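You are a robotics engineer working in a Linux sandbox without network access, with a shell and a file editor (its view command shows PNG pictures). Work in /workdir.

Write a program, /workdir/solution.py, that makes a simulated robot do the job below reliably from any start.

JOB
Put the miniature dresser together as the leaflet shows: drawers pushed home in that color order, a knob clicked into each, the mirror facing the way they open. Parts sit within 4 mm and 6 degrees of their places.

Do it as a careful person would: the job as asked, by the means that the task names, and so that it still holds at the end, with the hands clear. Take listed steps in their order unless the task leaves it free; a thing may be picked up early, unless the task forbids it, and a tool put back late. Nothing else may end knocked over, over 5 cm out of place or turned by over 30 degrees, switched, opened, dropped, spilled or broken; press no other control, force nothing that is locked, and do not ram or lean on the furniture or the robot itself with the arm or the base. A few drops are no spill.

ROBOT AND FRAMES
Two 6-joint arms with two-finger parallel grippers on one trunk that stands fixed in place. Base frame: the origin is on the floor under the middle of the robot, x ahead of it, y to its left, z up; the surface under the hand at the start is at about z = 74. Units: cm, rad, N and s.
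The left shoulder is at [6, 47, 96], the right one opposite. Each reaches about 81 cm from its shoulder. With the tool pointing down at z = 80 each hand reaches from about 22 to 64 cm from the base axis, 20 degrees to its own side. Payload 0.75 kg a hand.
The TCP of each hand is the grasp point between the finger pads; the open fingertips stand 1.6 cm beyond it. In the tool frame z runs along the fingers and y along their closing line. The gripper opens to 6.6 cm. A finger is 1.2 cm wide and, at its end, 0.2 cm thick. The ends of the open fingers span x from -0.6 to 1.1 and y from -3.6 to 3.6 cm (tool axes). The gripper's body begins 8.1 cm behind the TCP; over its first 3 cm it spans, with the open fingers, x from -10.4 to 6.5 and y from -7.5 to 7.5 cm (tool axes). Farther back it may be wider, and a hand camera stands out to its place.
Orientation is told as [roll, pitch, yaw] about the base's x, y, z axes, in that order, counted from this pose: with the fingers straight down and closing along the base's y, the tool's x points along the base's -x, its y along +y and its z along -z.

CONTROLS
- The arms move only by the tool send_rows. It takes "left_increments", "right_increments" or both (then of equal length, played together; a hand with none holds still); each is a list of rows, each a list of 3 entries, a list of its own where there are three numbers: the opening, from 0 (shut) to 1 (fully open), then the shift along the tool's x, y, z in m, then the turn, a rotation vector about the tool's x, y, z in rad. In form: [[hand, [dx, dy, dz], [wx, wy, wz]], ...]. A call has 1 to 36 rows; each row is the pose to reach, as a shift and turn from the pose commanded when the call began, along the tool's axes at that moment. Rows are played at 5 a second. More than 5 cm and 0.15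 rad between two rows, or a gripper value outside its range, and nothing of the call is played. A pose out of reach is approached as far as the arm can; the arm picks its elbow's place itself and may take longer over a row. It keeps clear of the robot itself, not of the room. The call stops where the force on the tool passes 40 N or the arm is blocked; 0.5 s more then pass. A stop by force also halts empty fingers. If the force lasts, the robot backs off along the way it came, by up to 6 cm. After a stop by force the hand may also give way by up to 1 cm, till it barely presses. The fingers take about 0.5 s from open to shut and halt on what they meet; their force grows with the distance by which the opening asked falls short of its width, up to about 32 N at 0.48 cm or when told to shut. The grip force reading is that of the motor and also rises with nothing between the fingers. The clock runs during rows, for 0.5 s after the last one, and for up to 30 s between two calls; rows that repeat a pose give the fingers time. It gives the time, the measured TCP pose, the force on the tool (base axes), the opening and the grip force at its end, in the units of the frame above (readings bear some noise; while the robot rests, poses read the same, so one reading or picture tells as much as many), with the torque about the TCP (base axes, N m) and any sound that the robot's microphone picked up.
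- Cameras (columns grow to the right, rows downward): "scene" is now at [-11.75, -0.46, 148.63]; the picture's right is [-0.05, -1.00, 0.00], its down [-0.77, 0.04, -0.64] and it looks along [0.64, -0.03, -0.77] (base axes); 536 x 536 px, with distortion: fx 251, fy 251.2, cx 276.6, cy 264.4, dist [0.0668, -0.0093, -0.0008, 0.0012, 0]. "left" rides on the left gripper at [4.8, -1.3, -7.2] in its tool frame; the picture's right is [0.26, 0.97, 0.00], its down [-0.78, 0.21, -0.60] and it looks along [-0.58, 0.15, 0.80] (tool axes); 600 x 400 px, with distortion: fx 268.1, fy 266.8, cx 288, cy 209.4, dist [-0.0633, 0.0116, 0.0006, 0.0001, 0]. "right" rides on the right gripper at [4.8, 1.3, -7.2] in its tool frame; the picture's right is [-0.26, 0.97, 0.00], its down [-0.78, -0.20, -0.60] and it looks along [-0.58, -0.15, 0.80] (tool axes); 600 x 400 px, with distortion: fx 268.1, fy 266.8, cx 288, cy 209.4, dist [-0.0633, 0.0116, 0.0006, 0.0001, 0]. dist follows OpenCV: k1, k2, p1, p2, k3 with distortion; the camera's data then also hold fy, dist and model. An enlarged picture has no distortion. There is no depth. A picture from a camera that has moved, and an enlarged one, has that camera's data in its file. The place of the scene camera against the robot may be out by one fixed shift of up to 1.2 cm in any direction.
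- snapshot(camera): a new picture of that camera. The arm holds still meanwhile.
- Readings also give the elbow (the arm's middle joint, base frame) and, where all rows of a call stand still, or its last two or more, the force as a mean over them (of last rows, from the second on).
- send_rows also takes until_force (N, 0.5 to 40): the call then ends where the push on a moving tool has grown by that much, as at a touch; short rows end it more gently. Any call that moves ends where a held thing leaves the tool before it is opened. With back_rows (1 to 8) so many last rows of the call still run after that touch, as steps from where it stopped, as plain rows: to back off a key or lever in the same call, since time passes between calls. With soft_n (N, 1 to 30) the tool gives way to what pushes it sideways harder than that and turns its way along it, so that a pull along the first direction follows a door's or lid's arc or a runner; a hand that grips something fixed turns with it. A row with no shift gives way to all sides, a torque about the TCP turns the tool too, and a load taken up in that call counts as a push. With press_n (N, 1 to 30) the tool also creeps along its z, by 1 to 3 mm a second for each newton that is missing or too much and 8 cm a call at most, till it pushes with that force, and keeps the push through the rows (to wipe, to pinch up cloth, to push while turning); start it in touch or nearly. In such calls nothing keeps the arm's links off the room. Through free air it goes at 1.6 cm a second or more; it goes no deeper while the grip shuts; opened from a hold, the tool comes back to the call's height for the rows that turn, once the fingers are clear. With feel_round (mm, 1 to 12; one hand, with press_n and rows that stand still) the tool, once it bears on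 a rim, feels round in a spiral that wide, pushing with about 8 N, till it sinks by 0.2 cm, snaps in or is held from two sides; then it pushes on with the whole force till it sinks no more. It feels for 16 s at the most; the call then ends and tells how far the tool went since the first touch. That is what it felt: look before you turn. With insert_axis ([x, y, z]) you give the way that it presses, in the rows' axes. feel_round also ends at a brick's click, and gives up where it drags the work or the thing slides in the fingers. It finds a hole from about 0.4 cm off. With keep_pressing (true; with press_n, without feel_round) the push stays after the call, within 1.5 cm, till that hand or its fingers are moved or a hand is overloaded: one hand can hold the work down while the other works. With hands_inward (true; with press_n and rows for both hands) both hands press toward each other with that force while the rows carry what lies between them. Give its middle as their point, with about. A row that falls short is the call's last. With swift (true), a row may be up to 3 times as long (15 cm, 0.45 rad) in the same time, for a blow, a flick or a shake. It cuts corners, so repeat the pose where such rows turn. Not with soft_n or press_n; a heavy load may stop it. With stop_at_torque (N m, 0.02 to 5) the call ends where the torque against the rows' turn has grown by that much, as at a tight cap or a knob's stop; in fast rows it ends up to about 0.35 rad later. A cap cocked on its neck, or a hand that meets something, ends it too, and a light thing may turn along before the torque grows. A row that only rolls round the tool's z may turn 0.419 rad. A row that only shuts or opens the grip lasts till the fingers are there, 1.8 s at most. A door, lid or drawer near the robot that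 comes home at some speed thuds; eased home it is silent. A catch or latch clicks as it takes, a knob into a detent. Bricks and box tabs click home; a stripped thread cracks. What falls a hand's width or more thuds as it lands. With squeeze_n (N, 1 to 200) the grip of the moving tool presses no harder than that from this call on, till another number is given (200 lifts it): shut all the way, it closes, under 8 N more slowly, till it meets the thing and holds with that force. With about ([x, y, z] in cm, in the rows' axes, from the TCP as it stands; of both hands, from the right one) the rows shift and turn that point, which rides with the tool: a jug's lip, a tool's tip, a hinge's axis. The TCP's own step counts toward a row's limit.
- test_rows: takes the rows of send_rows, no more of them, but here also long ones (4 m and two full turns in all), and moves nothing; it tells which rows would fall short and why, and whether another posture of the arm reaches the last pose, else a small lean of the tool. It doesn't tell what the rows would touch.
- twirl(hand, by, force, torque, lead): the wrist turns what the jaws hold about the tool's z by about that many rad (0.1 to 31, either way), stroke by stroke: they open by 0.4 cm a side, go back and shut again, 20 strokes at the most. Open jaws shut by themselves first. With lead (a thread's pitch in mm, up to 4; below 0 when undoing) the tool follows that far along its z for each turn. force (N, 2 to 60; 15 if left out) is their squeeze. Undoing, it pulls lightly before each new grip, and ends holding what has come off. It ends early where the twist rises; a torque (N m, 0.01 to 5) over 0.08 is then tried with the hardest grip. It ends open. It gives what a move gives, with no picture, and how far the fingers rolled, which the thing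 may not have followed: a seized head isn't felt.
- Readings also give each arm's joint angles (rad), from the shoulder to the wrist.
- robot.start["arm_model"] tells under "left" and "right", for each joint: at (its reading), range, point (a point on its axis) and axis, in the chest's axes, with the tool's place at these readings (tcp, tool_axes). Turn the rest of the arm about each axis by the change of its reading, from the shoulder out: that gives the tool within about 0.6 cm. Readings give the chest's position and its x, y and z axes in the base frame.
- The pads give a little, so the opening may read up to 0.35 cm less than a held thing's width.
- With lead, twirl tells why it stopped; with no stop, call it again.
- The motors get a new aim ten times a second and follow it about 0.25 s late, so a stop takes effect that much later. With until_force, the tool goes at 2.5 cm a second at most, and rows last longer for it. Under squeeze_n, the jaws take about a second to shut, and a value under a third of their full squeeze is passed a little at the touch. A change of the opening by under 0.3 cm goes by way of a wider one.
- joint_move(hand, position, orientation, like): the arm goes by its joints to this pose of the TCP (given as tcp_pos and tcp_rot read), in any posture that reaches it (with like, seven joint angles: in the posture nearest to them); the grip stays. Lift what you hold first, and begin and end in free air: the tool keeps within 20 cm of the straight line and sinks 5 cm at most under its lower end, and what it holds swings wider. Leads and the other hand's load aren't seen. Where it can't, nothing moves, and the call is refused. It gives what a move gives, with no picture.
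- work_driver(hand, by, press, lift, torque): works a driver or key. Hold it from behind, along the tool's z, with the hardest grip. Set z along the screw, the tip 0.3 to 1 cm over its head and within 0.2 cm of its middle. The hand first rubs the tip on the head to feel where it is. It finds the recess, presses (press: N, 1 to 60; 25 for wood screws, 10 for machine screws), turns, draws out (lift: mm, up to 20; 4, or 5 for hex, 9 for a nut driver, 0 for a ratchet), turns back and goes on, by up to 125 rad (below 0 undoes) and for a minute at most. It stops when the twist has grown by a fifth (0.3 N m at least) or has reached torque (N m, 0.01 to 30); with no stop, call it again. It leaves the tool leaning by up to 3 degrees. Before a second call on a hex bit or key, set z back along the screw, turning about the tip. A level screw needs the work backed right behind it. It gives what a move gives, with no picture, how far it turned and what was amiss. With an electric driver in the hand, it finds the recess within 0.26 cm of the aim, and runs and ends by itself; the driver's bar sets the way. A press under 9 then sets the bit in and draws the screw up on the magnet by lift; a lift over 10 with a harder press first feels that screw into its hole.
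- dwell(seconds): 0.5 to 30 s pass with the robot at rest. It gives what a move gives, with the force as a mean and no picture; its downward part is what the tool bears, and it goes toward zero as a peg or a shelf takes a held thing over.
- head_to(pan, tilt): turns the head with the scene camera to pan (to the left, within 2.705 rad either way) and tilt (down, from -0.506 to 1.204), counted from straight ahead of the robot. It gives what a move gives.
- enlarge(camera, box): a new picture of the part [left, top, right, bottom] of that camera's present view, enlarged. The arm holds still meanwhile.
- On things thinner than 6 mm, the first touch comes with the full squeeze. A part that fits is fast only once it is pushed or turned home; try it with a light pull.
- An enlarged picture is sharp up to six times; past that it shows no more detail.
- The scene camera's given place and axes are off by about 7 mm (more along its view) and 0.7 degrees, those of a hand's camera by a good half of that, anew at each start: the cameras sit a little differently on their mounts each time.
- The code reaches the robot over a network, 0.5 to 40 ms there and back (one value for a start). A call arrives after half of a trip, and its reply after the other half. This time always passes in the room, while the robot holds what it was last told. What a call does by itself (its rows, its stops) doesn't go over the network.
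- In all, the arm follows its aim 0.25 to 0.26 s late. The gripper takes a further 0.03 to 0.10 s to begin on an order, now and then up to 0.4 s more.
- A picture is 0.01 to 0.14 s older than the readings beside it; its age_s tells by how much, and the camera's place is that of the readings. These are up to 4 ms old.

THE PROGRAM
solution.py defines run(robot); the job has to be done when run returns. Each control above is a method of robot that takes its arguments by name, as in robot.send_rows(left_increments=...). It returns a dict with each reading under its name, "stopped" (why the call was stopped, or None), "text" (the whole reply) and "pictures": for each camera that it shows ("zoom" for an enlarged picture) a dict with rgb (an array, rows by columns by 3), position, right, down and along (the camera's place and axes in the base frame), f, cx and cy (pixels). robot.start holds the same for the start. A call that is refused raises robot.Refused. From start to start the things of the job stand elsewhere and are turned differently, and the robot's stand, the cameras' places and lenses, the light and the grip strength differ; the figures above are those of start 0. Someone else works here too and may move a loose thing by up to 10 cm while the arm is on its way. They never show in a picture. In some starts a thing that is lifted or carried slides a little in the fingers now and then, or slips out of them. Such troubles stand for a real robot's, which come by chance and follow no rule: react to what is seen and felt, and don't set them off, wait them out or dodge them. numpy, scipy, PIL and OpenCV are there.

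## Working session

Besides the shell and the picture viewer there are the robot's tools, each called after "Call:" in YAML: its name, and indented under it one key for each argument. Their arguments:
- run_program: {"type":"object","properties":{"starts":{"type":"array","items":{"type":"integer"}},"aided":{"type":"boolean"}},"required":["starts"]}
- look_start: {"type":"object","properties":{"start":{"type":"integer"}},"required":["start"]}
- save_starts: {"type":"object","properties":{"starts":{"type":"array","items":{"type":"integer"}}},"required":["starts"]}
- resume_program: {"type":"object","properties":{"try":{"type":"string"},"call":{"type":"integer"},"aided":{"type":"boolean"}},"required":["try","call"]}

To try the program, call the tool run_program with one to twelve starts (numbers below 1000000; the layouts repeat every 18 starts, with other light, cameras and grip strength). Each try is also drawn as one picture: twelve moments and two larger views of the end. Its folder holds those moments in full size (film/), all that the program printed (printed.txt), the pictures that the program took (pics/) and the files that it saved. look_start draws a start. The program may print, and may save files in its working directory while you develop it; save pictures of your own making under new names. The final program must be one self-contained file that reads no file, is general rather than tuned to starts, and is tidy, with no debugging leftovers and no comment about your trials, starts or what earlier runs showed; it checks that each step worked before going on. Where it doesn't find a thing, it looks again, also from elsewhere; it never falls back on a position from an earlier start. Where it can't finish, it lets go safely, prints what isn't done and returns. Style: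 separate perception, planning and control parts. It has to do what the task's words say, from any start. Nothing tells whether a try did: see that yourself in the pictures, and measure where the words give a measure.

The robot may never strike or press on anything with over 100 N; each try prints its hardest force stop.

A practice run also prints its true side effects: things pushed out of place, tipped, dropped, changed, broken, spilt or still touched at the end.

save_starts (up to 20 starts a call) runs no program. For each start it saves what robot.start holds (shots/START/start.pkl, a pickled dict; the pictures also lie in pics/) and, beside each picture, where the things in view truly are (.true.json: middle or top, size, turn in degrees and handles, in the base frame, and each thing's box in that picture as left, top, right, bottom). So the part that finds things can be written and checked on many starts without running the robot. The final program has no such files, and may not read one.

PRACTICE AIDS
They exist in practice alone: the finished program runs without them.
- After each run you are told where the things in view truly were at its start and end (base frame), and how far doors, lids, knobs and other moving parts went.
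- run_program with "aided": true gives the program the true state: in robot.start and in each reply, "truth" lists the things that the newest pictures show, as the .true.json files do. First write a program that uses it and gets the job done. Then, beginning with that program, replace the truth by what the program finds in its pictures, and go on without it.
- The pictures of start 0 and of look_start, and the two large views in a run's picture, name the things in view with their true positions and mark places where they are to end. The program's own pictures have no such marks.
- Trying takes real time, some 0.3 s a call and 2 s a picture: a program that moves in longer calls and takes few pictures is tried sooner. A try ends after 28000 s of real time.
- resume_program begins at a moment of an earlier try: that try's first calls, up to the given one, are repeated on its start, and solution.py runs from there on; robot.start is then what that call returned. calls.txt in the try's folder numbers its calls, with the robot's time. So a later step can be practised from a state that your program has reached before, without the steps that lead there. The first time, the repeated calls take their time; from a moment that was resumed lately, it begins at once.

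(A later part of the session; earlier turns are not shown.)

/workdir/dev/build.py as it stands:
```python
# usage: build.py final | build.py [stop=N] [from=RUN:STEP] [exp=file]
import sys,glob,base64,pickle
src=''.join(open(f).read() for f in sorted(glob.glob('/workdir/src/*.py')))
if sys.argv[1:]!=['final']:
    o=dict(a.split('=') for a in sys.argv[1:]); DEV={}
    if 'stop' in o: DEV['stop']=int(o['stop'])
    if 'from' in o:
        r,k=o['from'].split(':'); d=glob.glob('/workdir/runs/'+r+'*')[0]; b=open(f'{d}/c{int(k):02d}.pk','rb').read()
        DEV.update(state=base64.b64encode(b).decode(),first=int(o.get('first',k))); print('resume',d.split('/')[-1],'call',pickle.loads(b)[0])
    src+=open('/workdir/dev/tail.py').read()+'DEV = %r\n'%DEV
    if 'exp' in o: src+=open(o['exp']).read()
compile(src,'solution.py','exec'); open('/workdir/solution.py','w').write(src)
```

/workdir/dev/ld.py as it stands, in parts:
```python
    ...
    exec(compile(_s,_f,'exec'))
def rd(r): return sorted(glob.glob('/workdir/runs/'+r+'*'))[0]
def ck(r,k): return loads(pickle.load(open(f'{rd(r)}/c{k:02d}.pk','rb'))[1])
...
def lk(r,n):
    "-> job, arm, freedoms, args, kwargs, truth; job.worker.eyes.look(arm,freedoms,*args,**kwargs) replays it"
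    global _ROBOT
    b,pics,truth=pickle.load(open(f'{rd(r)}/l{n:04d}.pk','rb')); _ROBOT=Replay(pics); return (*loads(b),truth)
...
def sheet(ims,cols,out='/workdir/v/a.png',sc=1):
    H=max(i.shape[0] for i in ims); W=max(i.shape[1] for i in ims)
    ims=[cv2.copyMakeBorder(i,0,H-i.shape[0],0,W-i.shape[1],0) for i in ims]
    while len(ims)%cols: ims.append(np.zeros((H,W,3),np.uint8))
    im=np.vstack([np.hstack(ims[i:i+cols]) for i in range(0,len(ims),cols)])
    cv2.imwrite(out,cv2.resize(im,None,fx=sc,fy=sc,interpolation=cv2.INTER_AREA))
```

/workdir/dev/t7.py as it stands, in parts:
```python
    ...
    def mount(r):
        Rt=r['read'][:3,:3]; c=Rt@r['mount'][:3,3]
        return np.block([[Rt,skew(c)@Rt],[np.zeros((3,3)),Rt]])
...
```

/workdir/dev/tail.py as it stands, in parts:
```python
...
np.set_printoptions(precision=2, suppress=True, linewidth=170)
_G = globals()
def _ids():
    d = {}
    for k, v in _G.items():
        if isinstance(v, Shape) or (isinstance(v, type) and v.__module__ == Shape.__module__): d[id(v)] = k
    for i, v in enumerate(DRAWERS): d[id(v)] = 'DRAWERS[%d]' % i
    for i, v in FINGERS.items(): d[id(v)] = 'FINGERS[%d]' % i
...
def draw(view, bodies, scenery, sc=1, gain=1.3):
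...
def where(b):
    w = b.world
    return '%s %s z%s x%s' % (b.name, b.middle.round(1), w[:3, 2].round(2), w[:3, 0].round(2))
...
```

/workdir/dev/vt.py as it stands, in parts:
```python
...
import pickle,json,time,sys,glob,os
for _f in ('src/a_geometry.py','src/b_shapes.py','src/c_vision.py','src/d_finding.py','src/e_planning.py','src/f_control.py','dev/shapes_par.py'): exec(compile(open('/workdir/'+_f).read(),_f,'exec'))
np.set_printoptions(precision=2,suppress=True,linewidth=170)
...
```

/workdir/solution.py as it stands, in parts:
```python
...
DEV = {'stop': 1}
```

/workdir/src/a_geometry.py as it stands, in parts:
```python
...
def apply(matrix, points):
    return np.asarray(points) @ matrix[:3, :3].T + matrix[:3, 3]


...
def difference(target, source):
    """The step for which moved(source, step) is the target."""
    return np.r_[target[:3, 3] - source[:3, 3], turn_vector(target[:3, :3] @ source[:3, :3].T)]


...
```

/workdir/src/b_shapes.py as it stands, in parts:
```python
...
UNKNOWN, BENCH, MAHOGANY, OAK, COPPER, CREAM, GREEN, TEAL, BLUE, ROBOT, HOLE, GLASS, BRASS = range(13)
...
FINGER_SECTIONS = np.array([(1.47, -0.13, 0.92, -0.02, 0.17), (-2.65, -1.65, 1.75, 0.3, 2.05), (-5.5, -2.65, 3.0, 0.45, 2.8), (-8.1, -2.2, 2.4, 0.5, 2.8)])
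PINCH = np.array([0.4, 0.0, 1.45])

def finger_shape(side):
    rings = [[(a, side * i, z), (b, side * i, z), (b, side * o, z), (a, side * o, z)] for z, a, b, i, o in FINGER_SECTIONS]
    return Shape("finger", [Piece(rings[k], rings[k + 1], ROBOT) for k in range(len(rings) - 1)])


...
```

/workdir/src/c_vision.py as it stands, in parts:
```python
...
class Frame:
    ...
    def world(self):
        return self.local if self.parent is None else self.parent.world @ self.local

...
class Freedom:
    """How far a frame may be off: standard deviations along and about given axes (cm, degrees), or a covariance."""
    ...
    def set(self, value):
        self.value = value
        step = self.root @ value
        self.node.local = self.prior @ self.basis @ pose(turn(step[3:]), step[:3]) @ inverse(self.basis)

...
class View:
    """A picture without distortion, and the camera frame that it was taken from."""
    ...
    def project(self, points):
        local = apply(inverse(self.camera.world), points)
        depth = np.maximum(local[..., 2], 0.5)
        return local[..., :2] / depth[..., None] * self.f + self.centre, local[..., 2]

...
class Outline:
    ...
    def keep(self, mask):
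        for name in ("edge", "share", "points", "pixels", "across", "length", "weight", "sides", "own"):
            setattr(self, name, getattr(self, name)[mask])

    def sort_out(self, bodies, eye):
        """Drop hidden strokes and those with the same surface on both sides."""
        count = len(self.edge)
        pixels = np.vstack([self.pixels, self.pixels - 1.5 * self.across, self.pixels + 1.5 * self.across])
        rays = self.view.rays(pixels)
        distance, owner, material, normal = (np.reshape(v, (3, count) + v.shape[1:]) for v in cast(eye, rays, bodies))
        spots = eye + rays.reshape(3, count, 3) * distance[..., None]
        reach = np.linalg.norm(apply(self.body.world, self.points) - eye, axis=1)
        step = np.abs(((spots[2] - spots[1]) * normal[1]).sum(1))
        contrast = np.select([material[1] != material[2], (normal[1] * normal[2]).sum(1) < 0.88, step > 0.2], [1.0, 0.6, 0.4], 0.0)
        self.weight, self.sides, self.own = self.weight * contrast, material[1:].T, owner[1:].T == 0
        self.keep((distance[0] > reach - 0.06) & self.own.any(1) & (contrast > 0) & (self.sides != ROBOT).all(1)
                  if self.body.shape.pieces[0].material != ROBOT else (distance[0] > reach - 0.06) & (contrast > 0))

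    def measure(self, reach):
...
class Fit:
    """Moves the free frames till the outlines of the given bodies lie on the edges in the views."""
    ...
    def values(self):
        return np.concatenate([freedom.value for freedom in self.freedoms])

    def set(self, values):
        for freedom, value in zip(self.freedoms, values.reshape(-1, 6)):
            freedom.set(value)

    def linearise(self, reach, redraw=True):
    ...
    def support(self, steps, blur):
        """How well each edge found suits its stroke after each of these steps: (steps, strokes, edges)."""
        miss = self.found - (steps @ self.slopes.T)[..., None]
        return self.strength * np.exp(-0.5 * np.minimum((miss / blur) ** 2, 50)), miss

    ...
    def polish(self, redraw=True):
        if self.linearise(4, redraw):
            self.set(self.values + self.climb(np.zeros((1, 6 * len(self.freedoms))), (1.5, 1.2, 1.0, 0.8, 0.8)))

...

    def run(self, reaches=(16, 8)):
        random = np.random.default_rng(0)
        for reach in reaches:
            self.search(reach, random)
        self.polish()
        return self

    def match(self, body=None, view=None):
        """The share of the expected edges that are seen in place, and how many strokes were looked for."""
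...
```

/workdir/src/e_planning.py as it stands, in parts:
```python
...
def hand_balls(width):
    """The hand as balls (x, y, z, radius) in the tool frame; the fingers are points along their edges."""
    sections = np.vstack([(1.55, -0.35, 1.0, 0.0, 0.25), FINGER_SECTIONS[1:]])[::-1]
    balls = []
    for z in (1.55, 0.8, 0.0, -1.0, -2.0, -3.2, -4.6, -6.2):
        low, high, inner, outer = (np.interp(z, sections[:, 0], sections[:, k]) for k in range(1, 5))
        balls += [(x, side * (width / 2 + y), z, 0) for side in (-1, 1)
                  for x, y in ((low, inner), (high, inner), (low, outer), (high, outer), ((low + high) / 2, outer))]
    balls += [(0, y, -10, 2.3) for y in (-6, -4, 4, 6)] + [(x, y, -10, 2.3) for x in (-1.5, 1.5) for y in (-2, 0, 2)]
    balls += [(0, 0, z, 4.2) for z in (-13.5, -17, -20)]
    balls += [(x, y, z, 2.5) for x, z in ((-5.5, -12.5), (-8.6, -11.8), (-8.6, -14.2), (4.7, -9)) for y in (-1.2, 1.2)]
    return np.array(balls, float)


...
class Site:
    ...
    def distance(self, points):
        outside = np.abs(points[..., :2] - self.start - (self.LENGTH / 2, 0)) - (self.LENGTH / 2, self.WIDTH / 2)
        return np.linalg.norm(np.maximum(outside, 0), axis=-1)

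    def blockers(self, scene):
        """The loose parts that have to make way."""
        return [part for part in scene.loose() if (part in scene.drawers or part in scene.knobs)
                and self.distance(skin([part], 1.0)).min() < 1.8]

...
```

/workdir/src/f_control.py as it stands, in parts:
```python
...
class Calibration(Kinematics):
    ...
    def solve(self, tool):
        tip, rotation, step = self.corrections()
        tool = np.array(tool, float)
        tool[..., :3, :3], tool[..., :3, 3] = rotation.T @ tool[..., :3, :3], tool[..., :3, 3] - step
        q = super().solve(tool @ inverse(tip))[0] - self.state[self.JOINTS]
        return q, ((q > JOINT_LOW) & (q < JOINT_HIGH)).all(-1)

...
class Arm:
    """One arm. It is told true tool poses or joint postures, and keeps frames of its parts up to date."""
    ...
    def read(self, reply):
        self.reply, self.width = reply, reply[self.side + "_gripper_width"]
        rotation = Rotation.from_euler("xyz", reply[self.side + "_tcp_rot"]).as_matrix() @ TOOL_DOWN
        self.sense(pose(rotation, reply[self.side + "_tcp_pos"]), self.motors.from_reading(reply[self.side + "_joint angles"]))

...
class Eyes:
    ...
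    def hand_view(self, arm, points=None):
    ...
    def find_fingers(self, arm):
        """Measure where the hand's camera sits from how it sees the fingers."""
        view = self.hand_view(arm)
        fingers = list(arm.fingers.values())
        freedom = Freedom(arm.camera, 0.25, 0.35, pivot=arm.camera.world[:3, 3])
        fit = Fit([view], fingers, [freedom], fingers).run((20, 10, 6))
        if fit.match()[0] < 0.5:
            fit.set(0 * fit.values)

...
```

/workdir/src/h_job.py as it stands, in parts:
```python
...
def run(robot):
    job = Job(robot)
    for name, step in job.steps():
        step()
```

Call:
run_program:
  starts: [1,4,7,0]
  aided: true

```text
start 1: the program ran to its end; ended at 60 s after 28 calls; force stops 0; side effects: none; picture: runs/010_start1/film.png
truly, at the start (base frame, cm): miniature dresser middle [49.8, -2.2, 85.7], turned -90.0 degrees; shelf board middle [40.0, -18.7, 78.6], turned -90.0 degrees; shelf board middle [46.0, -18.7, 78.6], turned -90.0 degrees; shelf board middle [52.0, -18.7, 78.6], turned -90.0 degrees; dresser top middle [49.4, -32.7, 75.2], turned -2.0 degrees; oval mirror middle [34.0, -18.7, 78.3], turned -90.0 degrees; blue drawer middle [40.3, 14.9, 78.4], turned -176.0 degrees; teal drawer middle [48.6, 23.1, 78.4], turned -8.0 degrees; green drawer middle [33.3, 26.4, 78.4], turned -172.0 degrees; cream drawer middle [53.3, 12.2, 78.4], turned -102.0 degrees; copper knob middle [27.9, -29.1, 75.4], turned 157.0 degrees; copper knob middle [36.3, -40.7, 75.4], turned -108.0 degrees; copper knob middle [36.4, -0.9, 75.4], turned -36.0 degrees; copper knob middle [29.0, -16.3, 75.4], turned 127.0 degrees; leaflet middle [64.1, 13.8, 99.5], turned -90.0 degrees; door key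 middle [36.3, 37.5, 77.5], turned -90.0 degrees
truly, at the end (base frame, cm): miniature dresser middle [49.8, -2.2, 85.7], turned -90.0 degrees; shelf board middle [40.0, -18.7, 78.6], turned -90.0 degrees; shelf board middle [46.0, -18.7, 78.6], turned -90.0 degrees; shelf board middle [52.0, -18.7, 78.6], turned -90.0 degrees; dresser top middle [49.4, -32.7, 75.2], turned -2.0 degrees; oval mirror middle [34.0, -18.7, 78.3], turned -90.0 degrees; blue drawer middle [40.3, 14.9, 78.4], turned -176.0 degrees; teal drawer middle [48.6, 23.1, 78.4], turned -8.0 degrees; green drawer middle [33.3, 26.4, 78.4], turned -172.0 degrees; cream drawer middle [53.3, 12.2, 78.4], turned -102.0 degrees; copper knob middle [27.9, -29.1, 75.4], turned 157.0 degrees; copper knob middle [36.3, -40.7, 75.4], turned -108.0 degrees; copper knob middle [36.4, -0.9, 75.4], turned -36.0 degrees; copper knob middle [29.0, -16.3, 75.4], turned 127.0 degrees; door key middle [36.3, 37.5, 77.5], turned -90.0 degrees; thumb nut middle [33.0, 44.0, 74.8], turned 90.0 degrees
== 0 get ready  #0 t=0 real=0
   #10 survey missing ['knob'] moved [] 17.9s
   #12 look l 0.73/211 hand 0.87 2.5  1.4s
   #14 look l 0.86/553 hand 0.30 0.9  2.0s
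   #16 look l 0.86/581 hand 0.25 0.8  2.4s
   #18 look l 0.79/561 hand 0.18 0.2  2.0s
   #21 look r 0.89/222 hand 1.59 4.1  1.1s
   #23 look r 0.88/429 hand 0.42 1.5  2.0s
   #25 look r 0.84/397 hand 0.29 0.7  1.7s
   #27 look r 0.85/542 hand 0.10 0.3  2.3s
== end #28 t=60 real=91

start 4: the program ran to its end; ended at 58 s after 28 calls; force stops 0; side effects: none; picture: runs/010_start4/film.png
truly, at the start (base frame, cm): miniature dresser middle [44.7, 0.5, 85.7], turned 92.0 degrees; shelf board middle [40.0, -13.7, 78.6], turned -90.0 degrees; shelf board middle [46.0, -13.7, 78.6], turned -90.0 degrees; shelf board middle [52.0, -13.7, 78.6], turned -90.0 degrees; dresser top middle [49.5, -28.4, 75.2], turned 0.0 degrees; oval mirror middle [34.0, -13.7, 78.3], turned -90.0 degrees; blue drawer middle [35.9, 16.8, 78.4], turned -178.0 degrees; teal drawer middle [46.0, 25.6, 78.4], turned 81.0 degrees; green drawer middle [34.9, 33.2, 78.4], turned -125.0 degrees; cream drawer middle [51.6, 11.9, 78.4], turned -171.0 degrees; copper knob middle [30.3, 9.9, 75.4], turned 65.0 degrees; copper knob middle [28.1, -31.6, 75.4], turned -76.0 degrees; copper knob middle [32.5, -2.6, 75.4], turned 136.0 degrees; leaflet middle [64.1, 20.3, 99.5], turned -90.0 degrees; door key middle [36.2, 42.5, 77.5], turned -90.0 degrees; thumb nut middle [33.0, 49.0, 74.8], turned 90.0 degrees
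truly, at the end (base frame, cm): miniature dresser middle [44.7, 0.5, 85.7], turned 92.0 degrees; shelf board middle [40.0, -13.7, 78.6], turned -90.0 degrees; shelf board middle [46.0, -13.7, 78.6], turned -90.0 degrees; shelf board middle [52.0, -13.7, 78.6], turned -90.0 degrees; dresser top middle [49.5, -28.4, 75.2], turned 0.0 degrees; oval mirror middle [34.0, -13.7, 78.3], turned -90.0 degrees; blue drawer middle [35.9, 16.8, 78.4], turned -178.0 degrees; teal drawer middle [46.0, 25.6, 78.4], turned 81.0 degrees; green drawer middle [34.9, 33.2, 78.4], turned -125.0 degrees; cream drawer middle [51.6, 11.9, 78.4], turned -171.0 degrees; copper knob middle [30.3, 9.9, 75.4], turned 65.0 degrees; copper knob middle [28.1, -31.6, 75.4], turned -76.0 degrees; copper knob middle [32.5, -2.6, 75.4], turned 136.0 degrees; door key middle [36.2, 42.5, 77.5], turned -90.0 degrees; red t-shirt middle [36.6, -52.8, 77.4], its own corners (two of the hem, then the upper outer ends) [[27.8, -49.4, 74.2], [37.8, -62.1, 74.1], [40.2, -54.5, 74.1], [32.6, -44.3, 74.1]], the middle of its top edge [43.5, -48.2, 75.0], 21% lying open; thumb nut middle [33.0, 49.0, 74.8], turned 90.0 degrees
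== 0 get ready  #0 t=0 real=0
   #10 survey missing ['knob'] moved [] 16.7s
   #12 look l 0.78/295 hand 1.63 2.3  1.3s
   #14 look l 0.76/528 hand 1.22 1.4  1.6s
   #16 look l 0.81/433 hand 0.27 0.3  3.4s
   #18 look l 0.83/572 hand 0.24 0.2  1.3s
   #21 look r 0.87/237 hand 1.55 2.6  1.2s
   #23 look r 0.87/416 hand 1.10 1.5  1.3s
   #25 look r 0.85/448 hand 0.18 0.8  2.0s
   #27 look r 0.90/345 hand 0.14 0.1  1.6s
== end #28 t=58 real=87

start 7: the program ran to its end; ended at 59 s after 30 calls; force stops 0; side effects: none; picture: runs/010_start7/film.png
truly, at the start (base frame, cm): miniature dresser middle [49.8, -2.2, 85.7], turned -90.0 degrees; shelf board middle [40.0, -18.7, 78.6], turned -90.0 degrees; shelf board middle [46.0, -18.7, 78.6], turned -90.0 degrees; shelf board middle [52.0, -18.7, 78.6], turned -90.0 degrees; dresser top middle [49.5, -33.4, 75.2], turned 0.0 degrees; oval mirror middle [34.0, -18.7, 78.3], turned -90.0 degrees; blue drawer middle [37.8, 18.6, 78.4], turned 163.0 degrees; teal drawer middle [50.9, 12.5, 78.4], turned -56.0 degrees; green drawer middle [48.6, 30.3, 78.4], turned -5.0 degrees; cream drawer middle [33.2, -0.2, 78.4], turned -93.0 degrees; copper knob middle [35.7, -26.2, 75.4], turned -131.0 degrees; copper knob middle [39.1, -27.9, 75.4], turned -81.0 degrees; copper knob middle [28.3, -24.7, 75.4], turned 17.0 degrees; copper knob middle [43.1, -11.3, 75.4], turned -54.0 degrees; leaflet middle [64.2, 15.3, 99.5], turned -90.0 degrees; door key middle [36.3, 37.5, 77.5], turned -90.0 degrees
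truly, at the end (base frame, cm): miniature dresser middle [49.8, -2.2, 85.7], turned -90.0 degrees; shelf board middle [40.0, -18.7, 78.6], turned -90.0 degrees; shelf board middle [46.0, -18.7, 78.6], turned -90.0 degrees; shelf board middle [52.0, -18.7, 78.6], turned -90.0 degrees; dresser top middle [49.5, -33.4, 75.2], turned 0.0 degrees; oval mirror middle [34.0, -18.7, 78.3], turned -90.0 degrees; blue drawer middle [37.8, 18.6, 78.4], turned 163.0 degrees; teal drawer middle [50.9, 12.5, 78.4], turned -56.0 degrees; green drawer middle [48.6, 30.3, 78.4], turned -5.0 degrees; cream drawer middle [33.2, -0.2, 78.4], turned -93.0 degrees; copper knob middle [35.7, -26.2, 75.4], turned -131.0 degrees; copper knob middle [39.1, -27.9, 75.4], turned -81.0 degrees; copper knob middle [28.3, -24.7, 75.4], turned 17.0 degrees; copper knob middle [43.1, -11.3, 75.4], turned -54.0 degrees; door key middle [36.3, 37.5, 77.5], turned -90.0 degrees; thumb nut middle [33.0, 44.0, 74.8], turned 90.0 degrees
== 0 get ready  #0 t=0 real=0
   #10 survey missing [] moved [] 14.7s
   #12 look l 0.81/71 hand 1.93 6.6  1.4s
   #14 look l 0.86/497 hand 0.65 0.8  1.7s
   #17 look l 0.82/419 hand 0.37 0.6  1.3s
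   #19 look l 0.80/543 hand 0.12 0.6  1.7s
   #22 look r 0.83/307 hand 1.84 5.2  1.2s
   #24 look r 0.84/458 hand 1.04 1.2  1.7s
   #27 look r 0.81/559 hand 0.26 0.5  1.2s
   #29 look r 0.85/587 hand 0.12 0.3  2.2s
== end #30 t=59 real=87

start 0: the program ran to its end; ended at 60 s after 29 calls; force stops 0; side effects: none; picture: runs/010_start0/film.png
truly, at the start (base frame, cm): miniature dresser middle [37.4, 2.5, 85.7], turned -9.0 degrees; shelf board middle [40.0, -18.7, 78.6], turned -90.0 degrees; shelf board middle [46.0, -18.7, 78.6], turned -90.0 degrees; shelf board middle [52.0, -18.7, 78.6], turned -90.0 degrees; dresser top middle [48.5, -33.8, 75.2], turned -2.0 degrees; oval mirror middle [34.0, -18.7, 78.3], turned -90.0 degrees; blue drawer middle [33.8, 16.3, 78.4], turned 115.0 degrees; teal drawer middle [53.1, 27.4, 78.4], turned 60.0 degrees; green drawer middle [40.1, 28.6, 78.4], turned 42.0 degrees; cream drawer middle [45.0, 14.9, 78.4], turned -36.0 degrees; copper knob middle [37.0, -27.2, 75.4], turned 13.0 degrees; copper knob middle [32.5, -35.7, 75.8], turned 90.0 degrees; copper knob middle [27.4, -33.9, 75.4], turned -15.0 degrees; leaflet middle [64.2, 15.3, 99.5], turned -90.0 degrees; door key middle [36.2, 37.5, 77.5], turned -90.0 degrees
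truly, at the end (base frame, cm): miniature dresser middle [37.4, 2.5, 85.7], turned -9.0 degrees; shelf board middle [40.0, -18.7, 78.6], turned -90.0 degrees; shelf board middle [46.0, -18.7, 78.6], turned -90.0 degrees; shelf board middle [52.0, -18.7, 78.6], turned -90.0 degrees; dresser top middle [48.5, -33.8, 75.2], turned -2.0 degrees; oval mirror middle [34.0, -18.7, 78.3], turned -90.0 degrees; blue drawer middle [33.8, 16.3, 78.4], turned 115.0 degrees; teal drawer middle [53.1, 27.4, 78.4], turned 60.0 degrees; green drawer middle [40.1, 28.6, 78.4], turned 42.0 degrees; cream drawer middle [45.0, 14.9, 78.4], turned -36.0 degrees; copper knob middle [37.0, -27.2, 75.4], turned 13.0 degrees; copper knob middle [32.5, -35.7, 75.8], turned 90.0 degrees; copper knob middle [27.4, -33.9, 75.4], turned -15.0 degrees; copper knob middle [54.6, -24.8, 75.4], turned -66.0 degrees; door key middle [36.2, 37.5, 77.5], turned -90.0 degrees; thumb nut middle [33.0, 44.0, 74.8], turned 90.0 degrees
== 0 get ready  #0 t=0 real=0
   #10 survey missing [] moved [] 16.3s
   #12 look l 0.79/218 hand 1.15 2.9  1.3s
   #14 look l 0.83/460 hand 0.66 0.5  1.6s
   #16 look l 0.77/541 hand 0.48 1.2  3.8s
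   #18 look l 0.81/552 hand 0.31 0.4  1.4s
   #21 look r 0.87/298 hand 1.26 1.4  1.3s
   #23 look r 0.87/463 hand 0.74 1.2  1.3s
   #26 look r 0.84/351 hand 0.09 0.4  1.3s
   #28 look r 0.87/500 hand 0.21 0.2  2.3s
== end #29 t=60 real=90
```

```bash
cd /workdir; python - <<'E'
s=open('dev/tail.py').read()
s=s.replace("_G = globals()\n","""_G = globals()
_print = print
def print(*a, **k):
    with open('trace.txt', 'a') as f: _print(*a, file=f)
    if not str(a[0]).startswith('  ') and not (str(a[0]).startswith('== ') and DEV.get('quiet') and not str(a[0]).startswith('== end')): _print(*a)
""")
open('dev/tail.py','w').write(s)
s=open('dev/build.py').read()
s=s.replace("DEV={}","DEV={'quiet':1}")
open('dev/build.py','w').write(s)
s=open('dev/ld.py').read()
s=s.replace("def rd(r)","print=_print\ndef rd(r)")
open('dev/ld.py','w').write(s)
E
python - <<'E'
exec(open('/workdir/dev/ld.py').read())
for s in (0,1,4,7):
    j=ck(f'010_start{s}',1); print(s,j.site.start,[b.name for b in j.site.blockers(j.scene)], [a.model.state[:9].round(3) for a in j.worker.arms][1], [ (difference(a.camera.local,a.mount)*[1,1,1,57,57,57]) for a in j.worker.arms])
    print([where(k) for k in j.scene.knobs if k in j.scene.known])
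ims=[cv2.imread(rd('010_start0')+'/s0010.jpg'),cv2.imread(rd('010_start7')+'/s0010.jpg')]
print(ims[0].shape); sheet(ims,1,sc=1)
E
```

```text
0 [24. -2.] ['knob'] [-0.01  0.   -0.    0.03 -0.   -0.01 -0.52 -1.36  0.37] [array([-0.13, -0.14,  0.24,  0.08, -0.36,  0.36]), array([ 0.08, -0.42,  0.82, -0.19,  0.05,  0.1 ])]
['knob [ 26.9 -35.1  75.4] z[-0.  0.  1.] x[1. 0. 0.]', 'knob [ 32.  -36.9  75.8] z[-0.  0.  1.] x[ 1. -0.  0.]', 'knob [ 36.6 -28.4  75.4] z[-0.  0.  1.] x[1. 0. 0.]', 'knob [40.2 -1.9 97.4] z[-0.97 -0.06  0.25] x[0.25 0.02 0.97]']
1 [26. -3.] ['knob'] [ 0.02  0.01 -0.   -0.03 -0.01 -0.04  0.58 -1.28  0.39] [array([ 0.12,  0.15,  0.59,  0.38,  0.13, -0.05]), array([-0.26,  0.11,  0.39, -0.23, -0.  ,  0.01])]
['knob [ 28.5 -30.2  75.4] z[-0. -0.  1.] x[1.   0.01 0.  ]', 'knob [ 29.5 -17.3  75.4] z[ 0. -0.  1.] x[ 1.  0. -0.]', 'knob [36.7 -1.8 75.4] z[-0.  0.  1.] x[ 1. -0.  0.]']
4 [22.  4.] ['cream', 'knob', 'knob'] [-0.   -0.    0.01 -0.   -0.01  0.04 -1.67 -0.07  0.35] [array([ 0.03, -0.04,  0.96,  0.11, -0.22, -0.1 ]), array([-0.66,  0.18,  0.65, -0.47, -0.04,  0.14])]
['knob [ 26.2 -31.7  75.4] z[ 0. -0.  1.] x[ 1.    0.01 -0.  ]', 'knob [30.8 -2.5 75.4] z[ 0. -0.  1.] x[ 1. -0. -0.]', 'knob [28.7 10.  75.4] z[0. 0. 1.] x[ 1. -0. -0.]']
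7 [24. -2.] ['cream', 'teal'] [-0.02  0.   -0.    0.06  0.01  0.05 -1.31 -0.94  0.38] [array([-0.1 , -0.22, -0.18,  0.42, -0.39, -0.02]), array([-0.52,  0.21,  0.55,  0.15, -0.09,  0.07])]
['knob [ 41.5 -11.7  75.4] z[-0.  0.  1.] x[1. 0. 0.]', 'knob [ 37.6 -28.3  75.4] z[-0.  0.  1.] x[1. 0. 0.]', 'knob [ 26.6 -25.1  75.4] z[-0.  0. -1.] x[ 1.  0. -0.]', 'knob [ 34.1 -26.6  75.4] z[-0. -0.  1.] x[ 1. -0.  0.]']
(535, 1030, 3)
```

View /workdir/v/a.png

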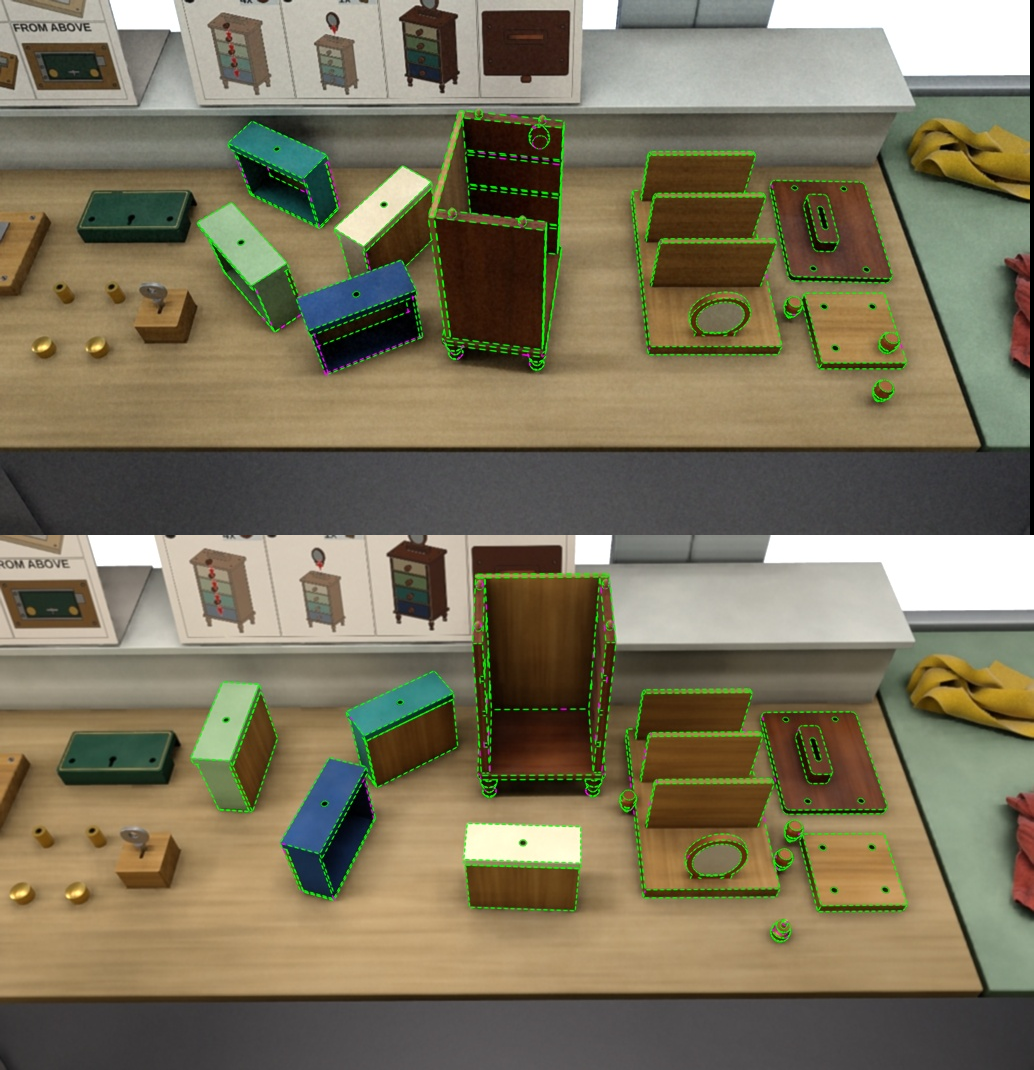

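```bash
cd /workdir; cat > dev/t12.py <<'E'
exec(open('/workdir/dev/ld.py').read())
ims=[]
for r,n in (('010_start4',12),('010_start4',16),('010_start0',21),('010_start0',26)):
    job,arm,fr,a,k,truth=lk(r,n); E=job.worker.eyes
    v=E.hand_view(arm); F=list(arm.fingers.values()); print(arm.width)
    out=[]
    for sig in (.25,):
        arm.camera.local=arm.mount.copy()
        f=Fit([v],F,[Freedom(arm.camera,sig,.35,pivot=arm.camera.world[:3,3])],F).run((20,10,6))
        print(r,n,f.match(),difference(arm.camera.local,arm.mount)*[1,1,1,57,57,57])
    ims.append(draw(v,F,F,2,2.5)[380:])
sheet(ims,1,sc=.8)
E
python dev/t12.py
```

```text
6.59
010_start4 12 (np.float64(0.5995791340916686), np.float64(155.7877624256003)) [ 0.03 -0.09  0.91 -0.03 -0.14 -0.22]
6.59
010_start4 16 (np.float64(0.6045127459914327), np.float64(157.0798149716535)) [ 0.04 -0.02  0.88  0.25 -0.07 -0.02]
6.59
010_start0 21 (np.float64(0.6289337506663318), np.float64(154.78583957432247)) [ 0.09 -0.42  0.82 -0.15 -0.1   0.08]
6.59
010_start0 26 (np.float64(0.6544235958764988), np.float64(158.19830538217406)) [ 0.13 -0.43  0.78 -0.27 -0.29  0.05]
```

View /workdir/v/a.png

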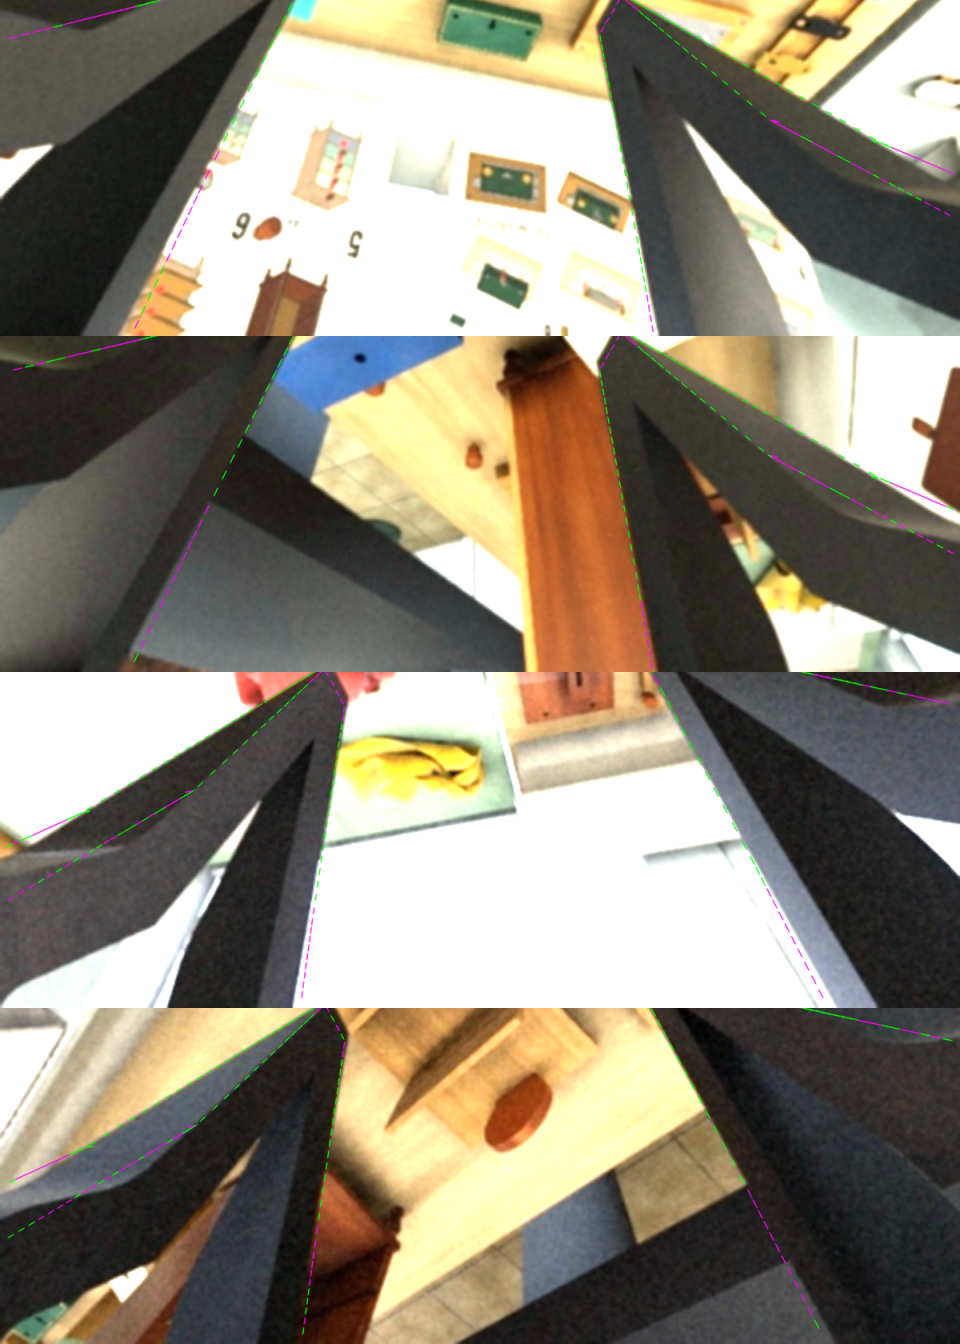

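```bash
cd /workdir; cat > dev/t13.py <<'E'
exec(open('/workdir/dev/ld.py').read())
class R: pass
out=[]
for s in range(18):
    r=R(); r.start=pickle.load(open(f'shots/{s}/start.pkl','rb'))
    for side in ('left','right'):
        arm=Arm(r,side); v=View(r.start['pictures'][side],arm.camera); F=list(arm.fingers.values())
        f=Fit([v],F,[Freedom(arm.camera,.35,.35,pivot=arm.camera.world[:3,3])],F).run((20,10,6))
        d=difference(arm.camera.local,arm.mount)*[1,arm.model.sign,1,57,57,57]; out.append(np.r_[d,f.match()[0]])
        if s in (0,1,4,7): print(s,side,out[-1],arm.mount[:3,3])
out=np.array(out); print(out.mean(0),out.std(0)); print(out[:,2].round(1)); print(np.corrcoef(out[:,:3].T))
E
python dev/t13.py
```

```text
0 left [-0.11  0.2   0.17 -0.22 -0.31  0.21  0.63] [ 4.87 -1.22 -7.3 ]
0 right [-0.06 -0.4   0.32  0.02  0.59 -0.13  0.55] [ 4.87  1.27 -7.27]
1 left [ 0.07 -0.13  0.71  0.36  0.18 -0.12  0.61] [ 4.88 -1.25 -7.3 ]
1 right [-0.27  0.2   0.43  0.08 -0.09  0.27  0.56] [ 4.85  1.21 -7.25]
4 left [ 0.02  0.01  0.98  0.24 -0.18 -0.04  0.61] [ 4.77 -1.26 -7.31]
4 right [-0.59  0.19  0.41 -0.37 -0.07  0.1   0.56] [ 4.84  1.36 -7.29]
7 left [-0.05  0.24 -0.39 -0.04 -0.25  0.05  0.63] [ 4.8  -1.3  -7.29]
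7 right [-0.48  0.25  0.41 -0.08 -0.11  0.15  0.63] [ 4.86  1.33 -7.25]
[-0.1   0.01  0.31 -0.03 -0.01  0.15  0.59] [0.2  0.18 0.28 0.28 0.27 0.3  0.05]
[ 0.2  0.3  0.7  0.4  0.5  0.4  0.   0.1  1.   0.4  0.1  0.1  0.1  0.3 -0.4  0.4  0.5  0.2  0.2  0.6  0.3  0.5  0.   0.5 -0.1  0.5  0.2  0.1  0.8  0.2 -0.1  0.3  0.3
 -0.1  0.7  0.8]
[[ 1.   -0.3  -0.23]
 [-0.3   1.   -0.17]
 [-0.23 -0.17  1.  ]]
```

```bash
cd /workdir; cat > dev/dims.py <<'E'
def dims_gn(fits,P,make,prior,reach=4,blur=1.5,P0=None):
    """one GN step on shared dims P (array); make(P)->dict key->Shape; bodies carry .key"""
    S=make(P); Sp=[make(P+.01*e) for e in np.eye(len(P))]
    H=np.diag(1/np.broadcast_to(prior,len(P))**2); g=np.zeros(len(P)) if P0 is None else H@(P0-P)
    for F in fits:
        for b in F.scenery:
            if getattr(b,'key',None) in S: b.shape=S[b.key]
        F.polish()
        if not F.linearise(reach,False): continue
        cols=[]
        for o in F.outlines:
            W=o.body.world; c=np.zeros((len(o.edge),len(P))); k=getattr(o.body,'key',None)
            for j,s in enumerate(Sp):
                if k not in s: continue
                a,b=s[k].edges[:2]
                if len(a)!=len(o.body.shape.edges[0]): continue
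                p=a[o.edge]+o.share[:,None]*(b-a)[o.edge]
                if abs(p-o.points).max()>1e-9: c[:,j]=((o.view.project(apply(W,p))[0]-o.pixels)*o.across).sum(1)/.01
            cols.append(c)
        C=np.vstack(cols); sup,miss=F.support(np.zeros((1,len(F.values))),blur); sup=sup[0]**2; tot=sup.sum(1); pull=(sup*miss[0]).sum(1)/(tot+1e-9); w=.3*F.weight*tot/(tot+.04)
        A=F.slopes; Haa=(A.T*w)@A+np.eye(A.shape[1]); Hac=(A.T*w)@C; ga=A.T@(w*pull)-F.values; Q=np.linalg.solve(Haa,Hac)
        H+=(C.T*w)@C-Hac.T@Q; g+=C.T@(w*pull)-Q.T@ga
    cov=np.linalg.inv(H); return P+cov@g,np.sqrt(np.diag(cov))
E
cat > dev/t14.py <<'E'
exec(open('/workdir/dev/ld.py').read()); exec(open('/workdir/dev/dims.py').read())
class R: pass
S0=FINGER_SECTIONS.copy(); idx=[(0,0),(0,1),(0,2),(0,3),(0,4),(1,0),(1,2),(1,3),(1,4),(2,2),(2,3),(2,4)]
def make(P):
    global FINGER_SECTIONS
    FINGER_SECTIONS=S0.copy()
    for (i,j),p in zip(idx,P): FINGER_SECTIONS[i,j]=p
    return {s:finger_shape(s) for s in (-1,1)}
fits=[];arms=[]
for s in range(18):
    r=R(); r.start=pickle.load(open(f'shots/{s}/start.pkl','rb'))
    for side in ('left','right'):
        arm=Arm(r,side); v=View(r.start['pictures'][side],arm.camera); F=list(arm.fingers.values())
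        for k,f in arm.fingers.items(): f.key=k
        fits.append(Fit([v],F,[Freedom(arm.camera,.22,.3,pivot=arm.camera.world[:3,3])],F).run((20,10,6))); arms.append(arm)
P=np.array([S0[i] for i in idx]); P0=P.copy()
for it in range(14):
    P,sd=dims_gn(fits,P,make,.3,10 if it<9 else 5,3 if it<9 else 1.5,P0)
    if it%4==1:
        for f in fits: f.run((10,6))
        o=np.array([np.r_[difference(a.camera.local,a.mount)*[1,a.model.sign,1,57,57,57],f.match()[0]] for a,f in zip(arms,fits)]); print(P,o.mean(0),o.std(0)[:3])
print(sd); make(P); print(FINGER_SECTIONS)
sheet([draw(fits[k].views[0],fits[k].bodies,fits[k].bodies,2,2.5)[330:] for k in (8,1)],1,sc=.8)
E
python dev/t14.py
```

```text
[ 1.64 -0.24  0.92  0.05  0.07 -2.85  1.78  0.4   2.2   2.93  0.62  2.28] [-0.03  0.01  0.14  0.    0.08  0.1   0.65] [0.22 0.2  0.29]
[ 1.65 -0.15  0.96 -0.01 -0.11 -2.91  1.77  0.38  2.22  2.88  0.68  1.82] [-0.02  0.02  0.05 -0.06  0.01  0.1   0.76] [0.23 0.2  0.31]
[ 1.66 -0.14  0.94 -0.   -0.06 -2.92  1.78  0.39  2.21  2.86  0.68  1.74] [-0.01  0.02  0.03 -0.07  0.02  0.1   0.77] [0.23 0.2  0.31]
[ 1.67 -0.15  0.92 -0.   -0.02 -2.88  1.77  0.39  2.17  2.84  0.68  1.65] [-0.02  0.02  0.01 -0.06  0.02  0.1   0.78] [0.23 0.2  0.33]
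[0.06 0.02 0.02 0.02 0.03 0.03 0.02 0.02 0.03 0.03 0.02 0.04]
[[ 1.67 -0.15  0.92 -0.   -0.02]
 [-2.88 -1.65  1.77  0.39  2.17]
 [-5.5  -2.65  2.84  0.68  1.65]
 [-8.1  -2.2   2.4   0.5   2.8 ]]
```

View /workdir/v/a.png

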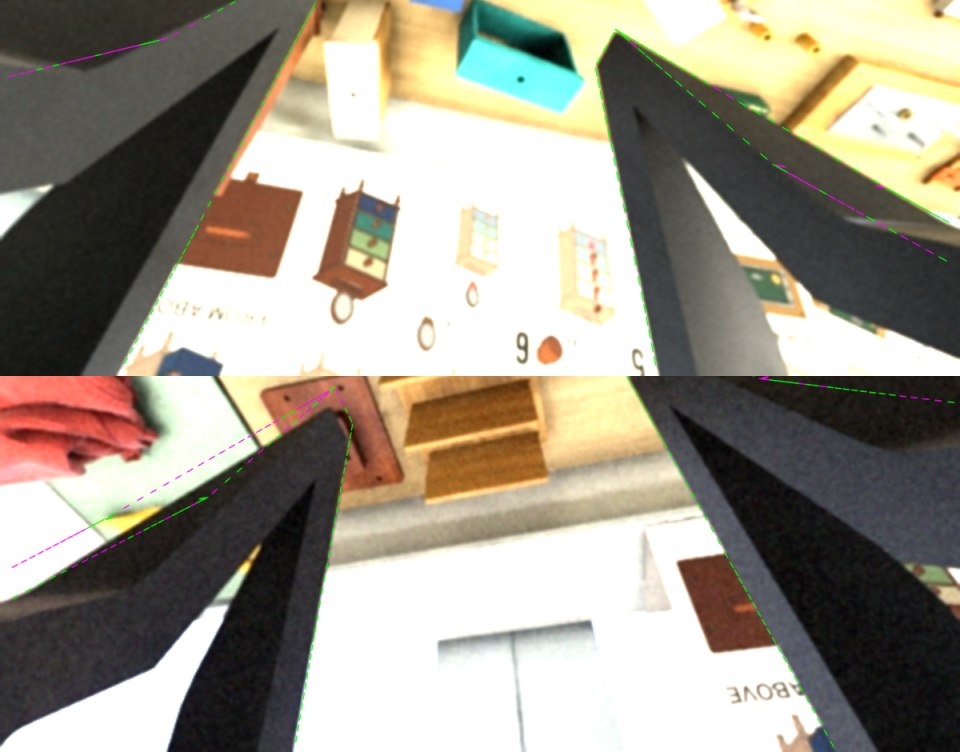

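```bash
cd /workdir; python - <<'E'
import re
s=open('src/b_shapes.py').read()
s=re.sub(r"FINGER_SECTIONS = .*\n","FINGER_SECTIONS = np.array([(1.63, -0.15, 0.93, 0.0, 0.1), (-2.88, -1.65, 1.77, 0.39, 2.17), (-5.5, -2.65, 2.85, 0.68, 2.6), (-8.1, -2.2, 2.4, 0.7, 2.8)])\n",s)
s=s.replace("PINCH = np.array([0.4, 0.0, 1.45])","PINCH = np.array([0.4, 0.0, 1.6])")
open('src/b_shapes.py','w').write(s)
s=open('src/e_planning.py').read()
s=s.replace("np.vstack([(1.55, -0.35, 1.0, 0.0, 0.25), FINGER","np.vstack([(1.65, -0.35, 1.0, 0.0, 0.25), FINGER").replace("for z in (1.55, 0.8,","for z in (1.65, 0.8,")
open('src/e_planning.py','w').write(s)
s=open('src/c_vision.py').read()
s=s.replace("""        self.keep((distance[0] > reach - 0.06) & self.own.any(1) & (contrast > 0) & (self.sides != ROBOT).all(1)
                  if self.body.shape.pieces[0].material != ROBOT else (distance[0] > reach - 0.06) & (contrast > 0))
""","""        robot_sides = int(self.body.shape.paints == (ROBOT,))
        self.keep((distance[0] > reach - 0.06) & self.own.any(1) & (contrast > 0) & ((self.sides == ROBOT).sum(1) == robot_sides))
""")
s=s.replace('''    def run(self, reaches=(16, 8)):''','''    def restart(self, count, reaches):
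        """Fit from several starting points that the freedoms allow, and keep the best fit."""
        random, results = np.random.default_rng(0), []
        for k in range(count):
            self.set(random.standard_normal(len(self.values)) * (k > 0))
            results.append((self.run(reaches).match()[0] - 0.003 * (self.values ** 2).sum(), self.values))
        self.set(max(results, key=lambda result: result[0])[1])
        return self.run(())

    def run(self, reaches=(16, 8)):''')
open('src/c_vision.py','w').write(s)
s=open('src/f_control.py').read()
s=s.replace("Freedom(arm.camera, 0.25, 0.35, pivot=arm.camera.world[:3, 3])","Freedom(arm.camera, (0.2, 0.2, 0.35), 0.35, arm.camera.world, arm.camera.world[:3, 3])")
s=s.replace("fingers).run((20, 10, 6))","fingers).restart(8, (20, 10, 6))")
open('src/f_control.py','w').write(s)
s=open('dev/t14.py').read()
s=s.replace(".run((20,10,6)))",".restart(6,(20,10,6)))").replace("Freedom(arm.camera,.22,.3,pivot=arm.camera.world[:3,3])","Freedom(arm.camera,(.2,.2,.35),.35,arm.camera.world,arm.camera.world[:3,3])").replace("range(14)","range(10)").replace("it<9","it<5")
s=s.replace("print(sd);","print(o[:,-1],o[:,2]);print(sd);")
open('dev/t14.py','w').write(s)
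E
python dev/t14.py
```

```text
[ 1.55 -0.15  0.88 -0.02  0.09 -2.87  1.73  0.38  2.15  2.6   0.68  2.6 ] [-0.03  0.01  0.04 -0.06 -0.    0.06  0.89] [0.26 0.21 0.33]
[ 1.58 -0.18  0.85  0.    0.1  -2.68  1.67  0.4   2.1   2.43  0.68  2.74] [-0.03  0.02  0.01 -0.05 -0.03  0.06  0.91] [0.26 0.21 0.34]
[ 1.64 -0.23  0.81  0.03  0.12 -2.48  1.63  0.41  1.98  2.36  0.69  2.87] [-0.04  0.03 -0.03 -0.05 -0.02  0.07  0.91] [0.26 0.22 0.34]
[0.96 0.94 0.95 0.96 0.95 0.95 0.95 0.89 0.96 0.95 0.94 0.97 0.82 0.96 0.88 0.97 0.92 0.94 0.74 0.96 0.91 0.95 0.93 0.98 0.94 0.54 0.93 0.94 0.94 0.73 0.91 0.93 0.95
 0.88 0.95 0.97] [-0.34  0.42  0.23 -0.14  0.19 -0.22  0.16  0.26  0.53  0.32 -0.41  0.41  0.41 -0.05 -0.88 -0.01 -0.1  -0.4  -0.18  0.08  0.04  0.04 -0.37  0.23 -0.3  -0.01  0.15 -0.49
  0.44  0.07 -0.6   0.01 -0.19 -0.76  0.21  0.33]
[0.06 0.02 0.02 0.02 0.04 0.05 0.03 0.02 0.04 0.05 0.02 0.12]
[[ 1.64 -0.23  0.81  0.03  0.12]
 [-2.48 -1.65  1.63  0.41  1.98]
 [-5.5  -2.65  2.36  0.69  2.87]
 [-8.1  -2.2   2.4   0.7   2.8 ]]
```

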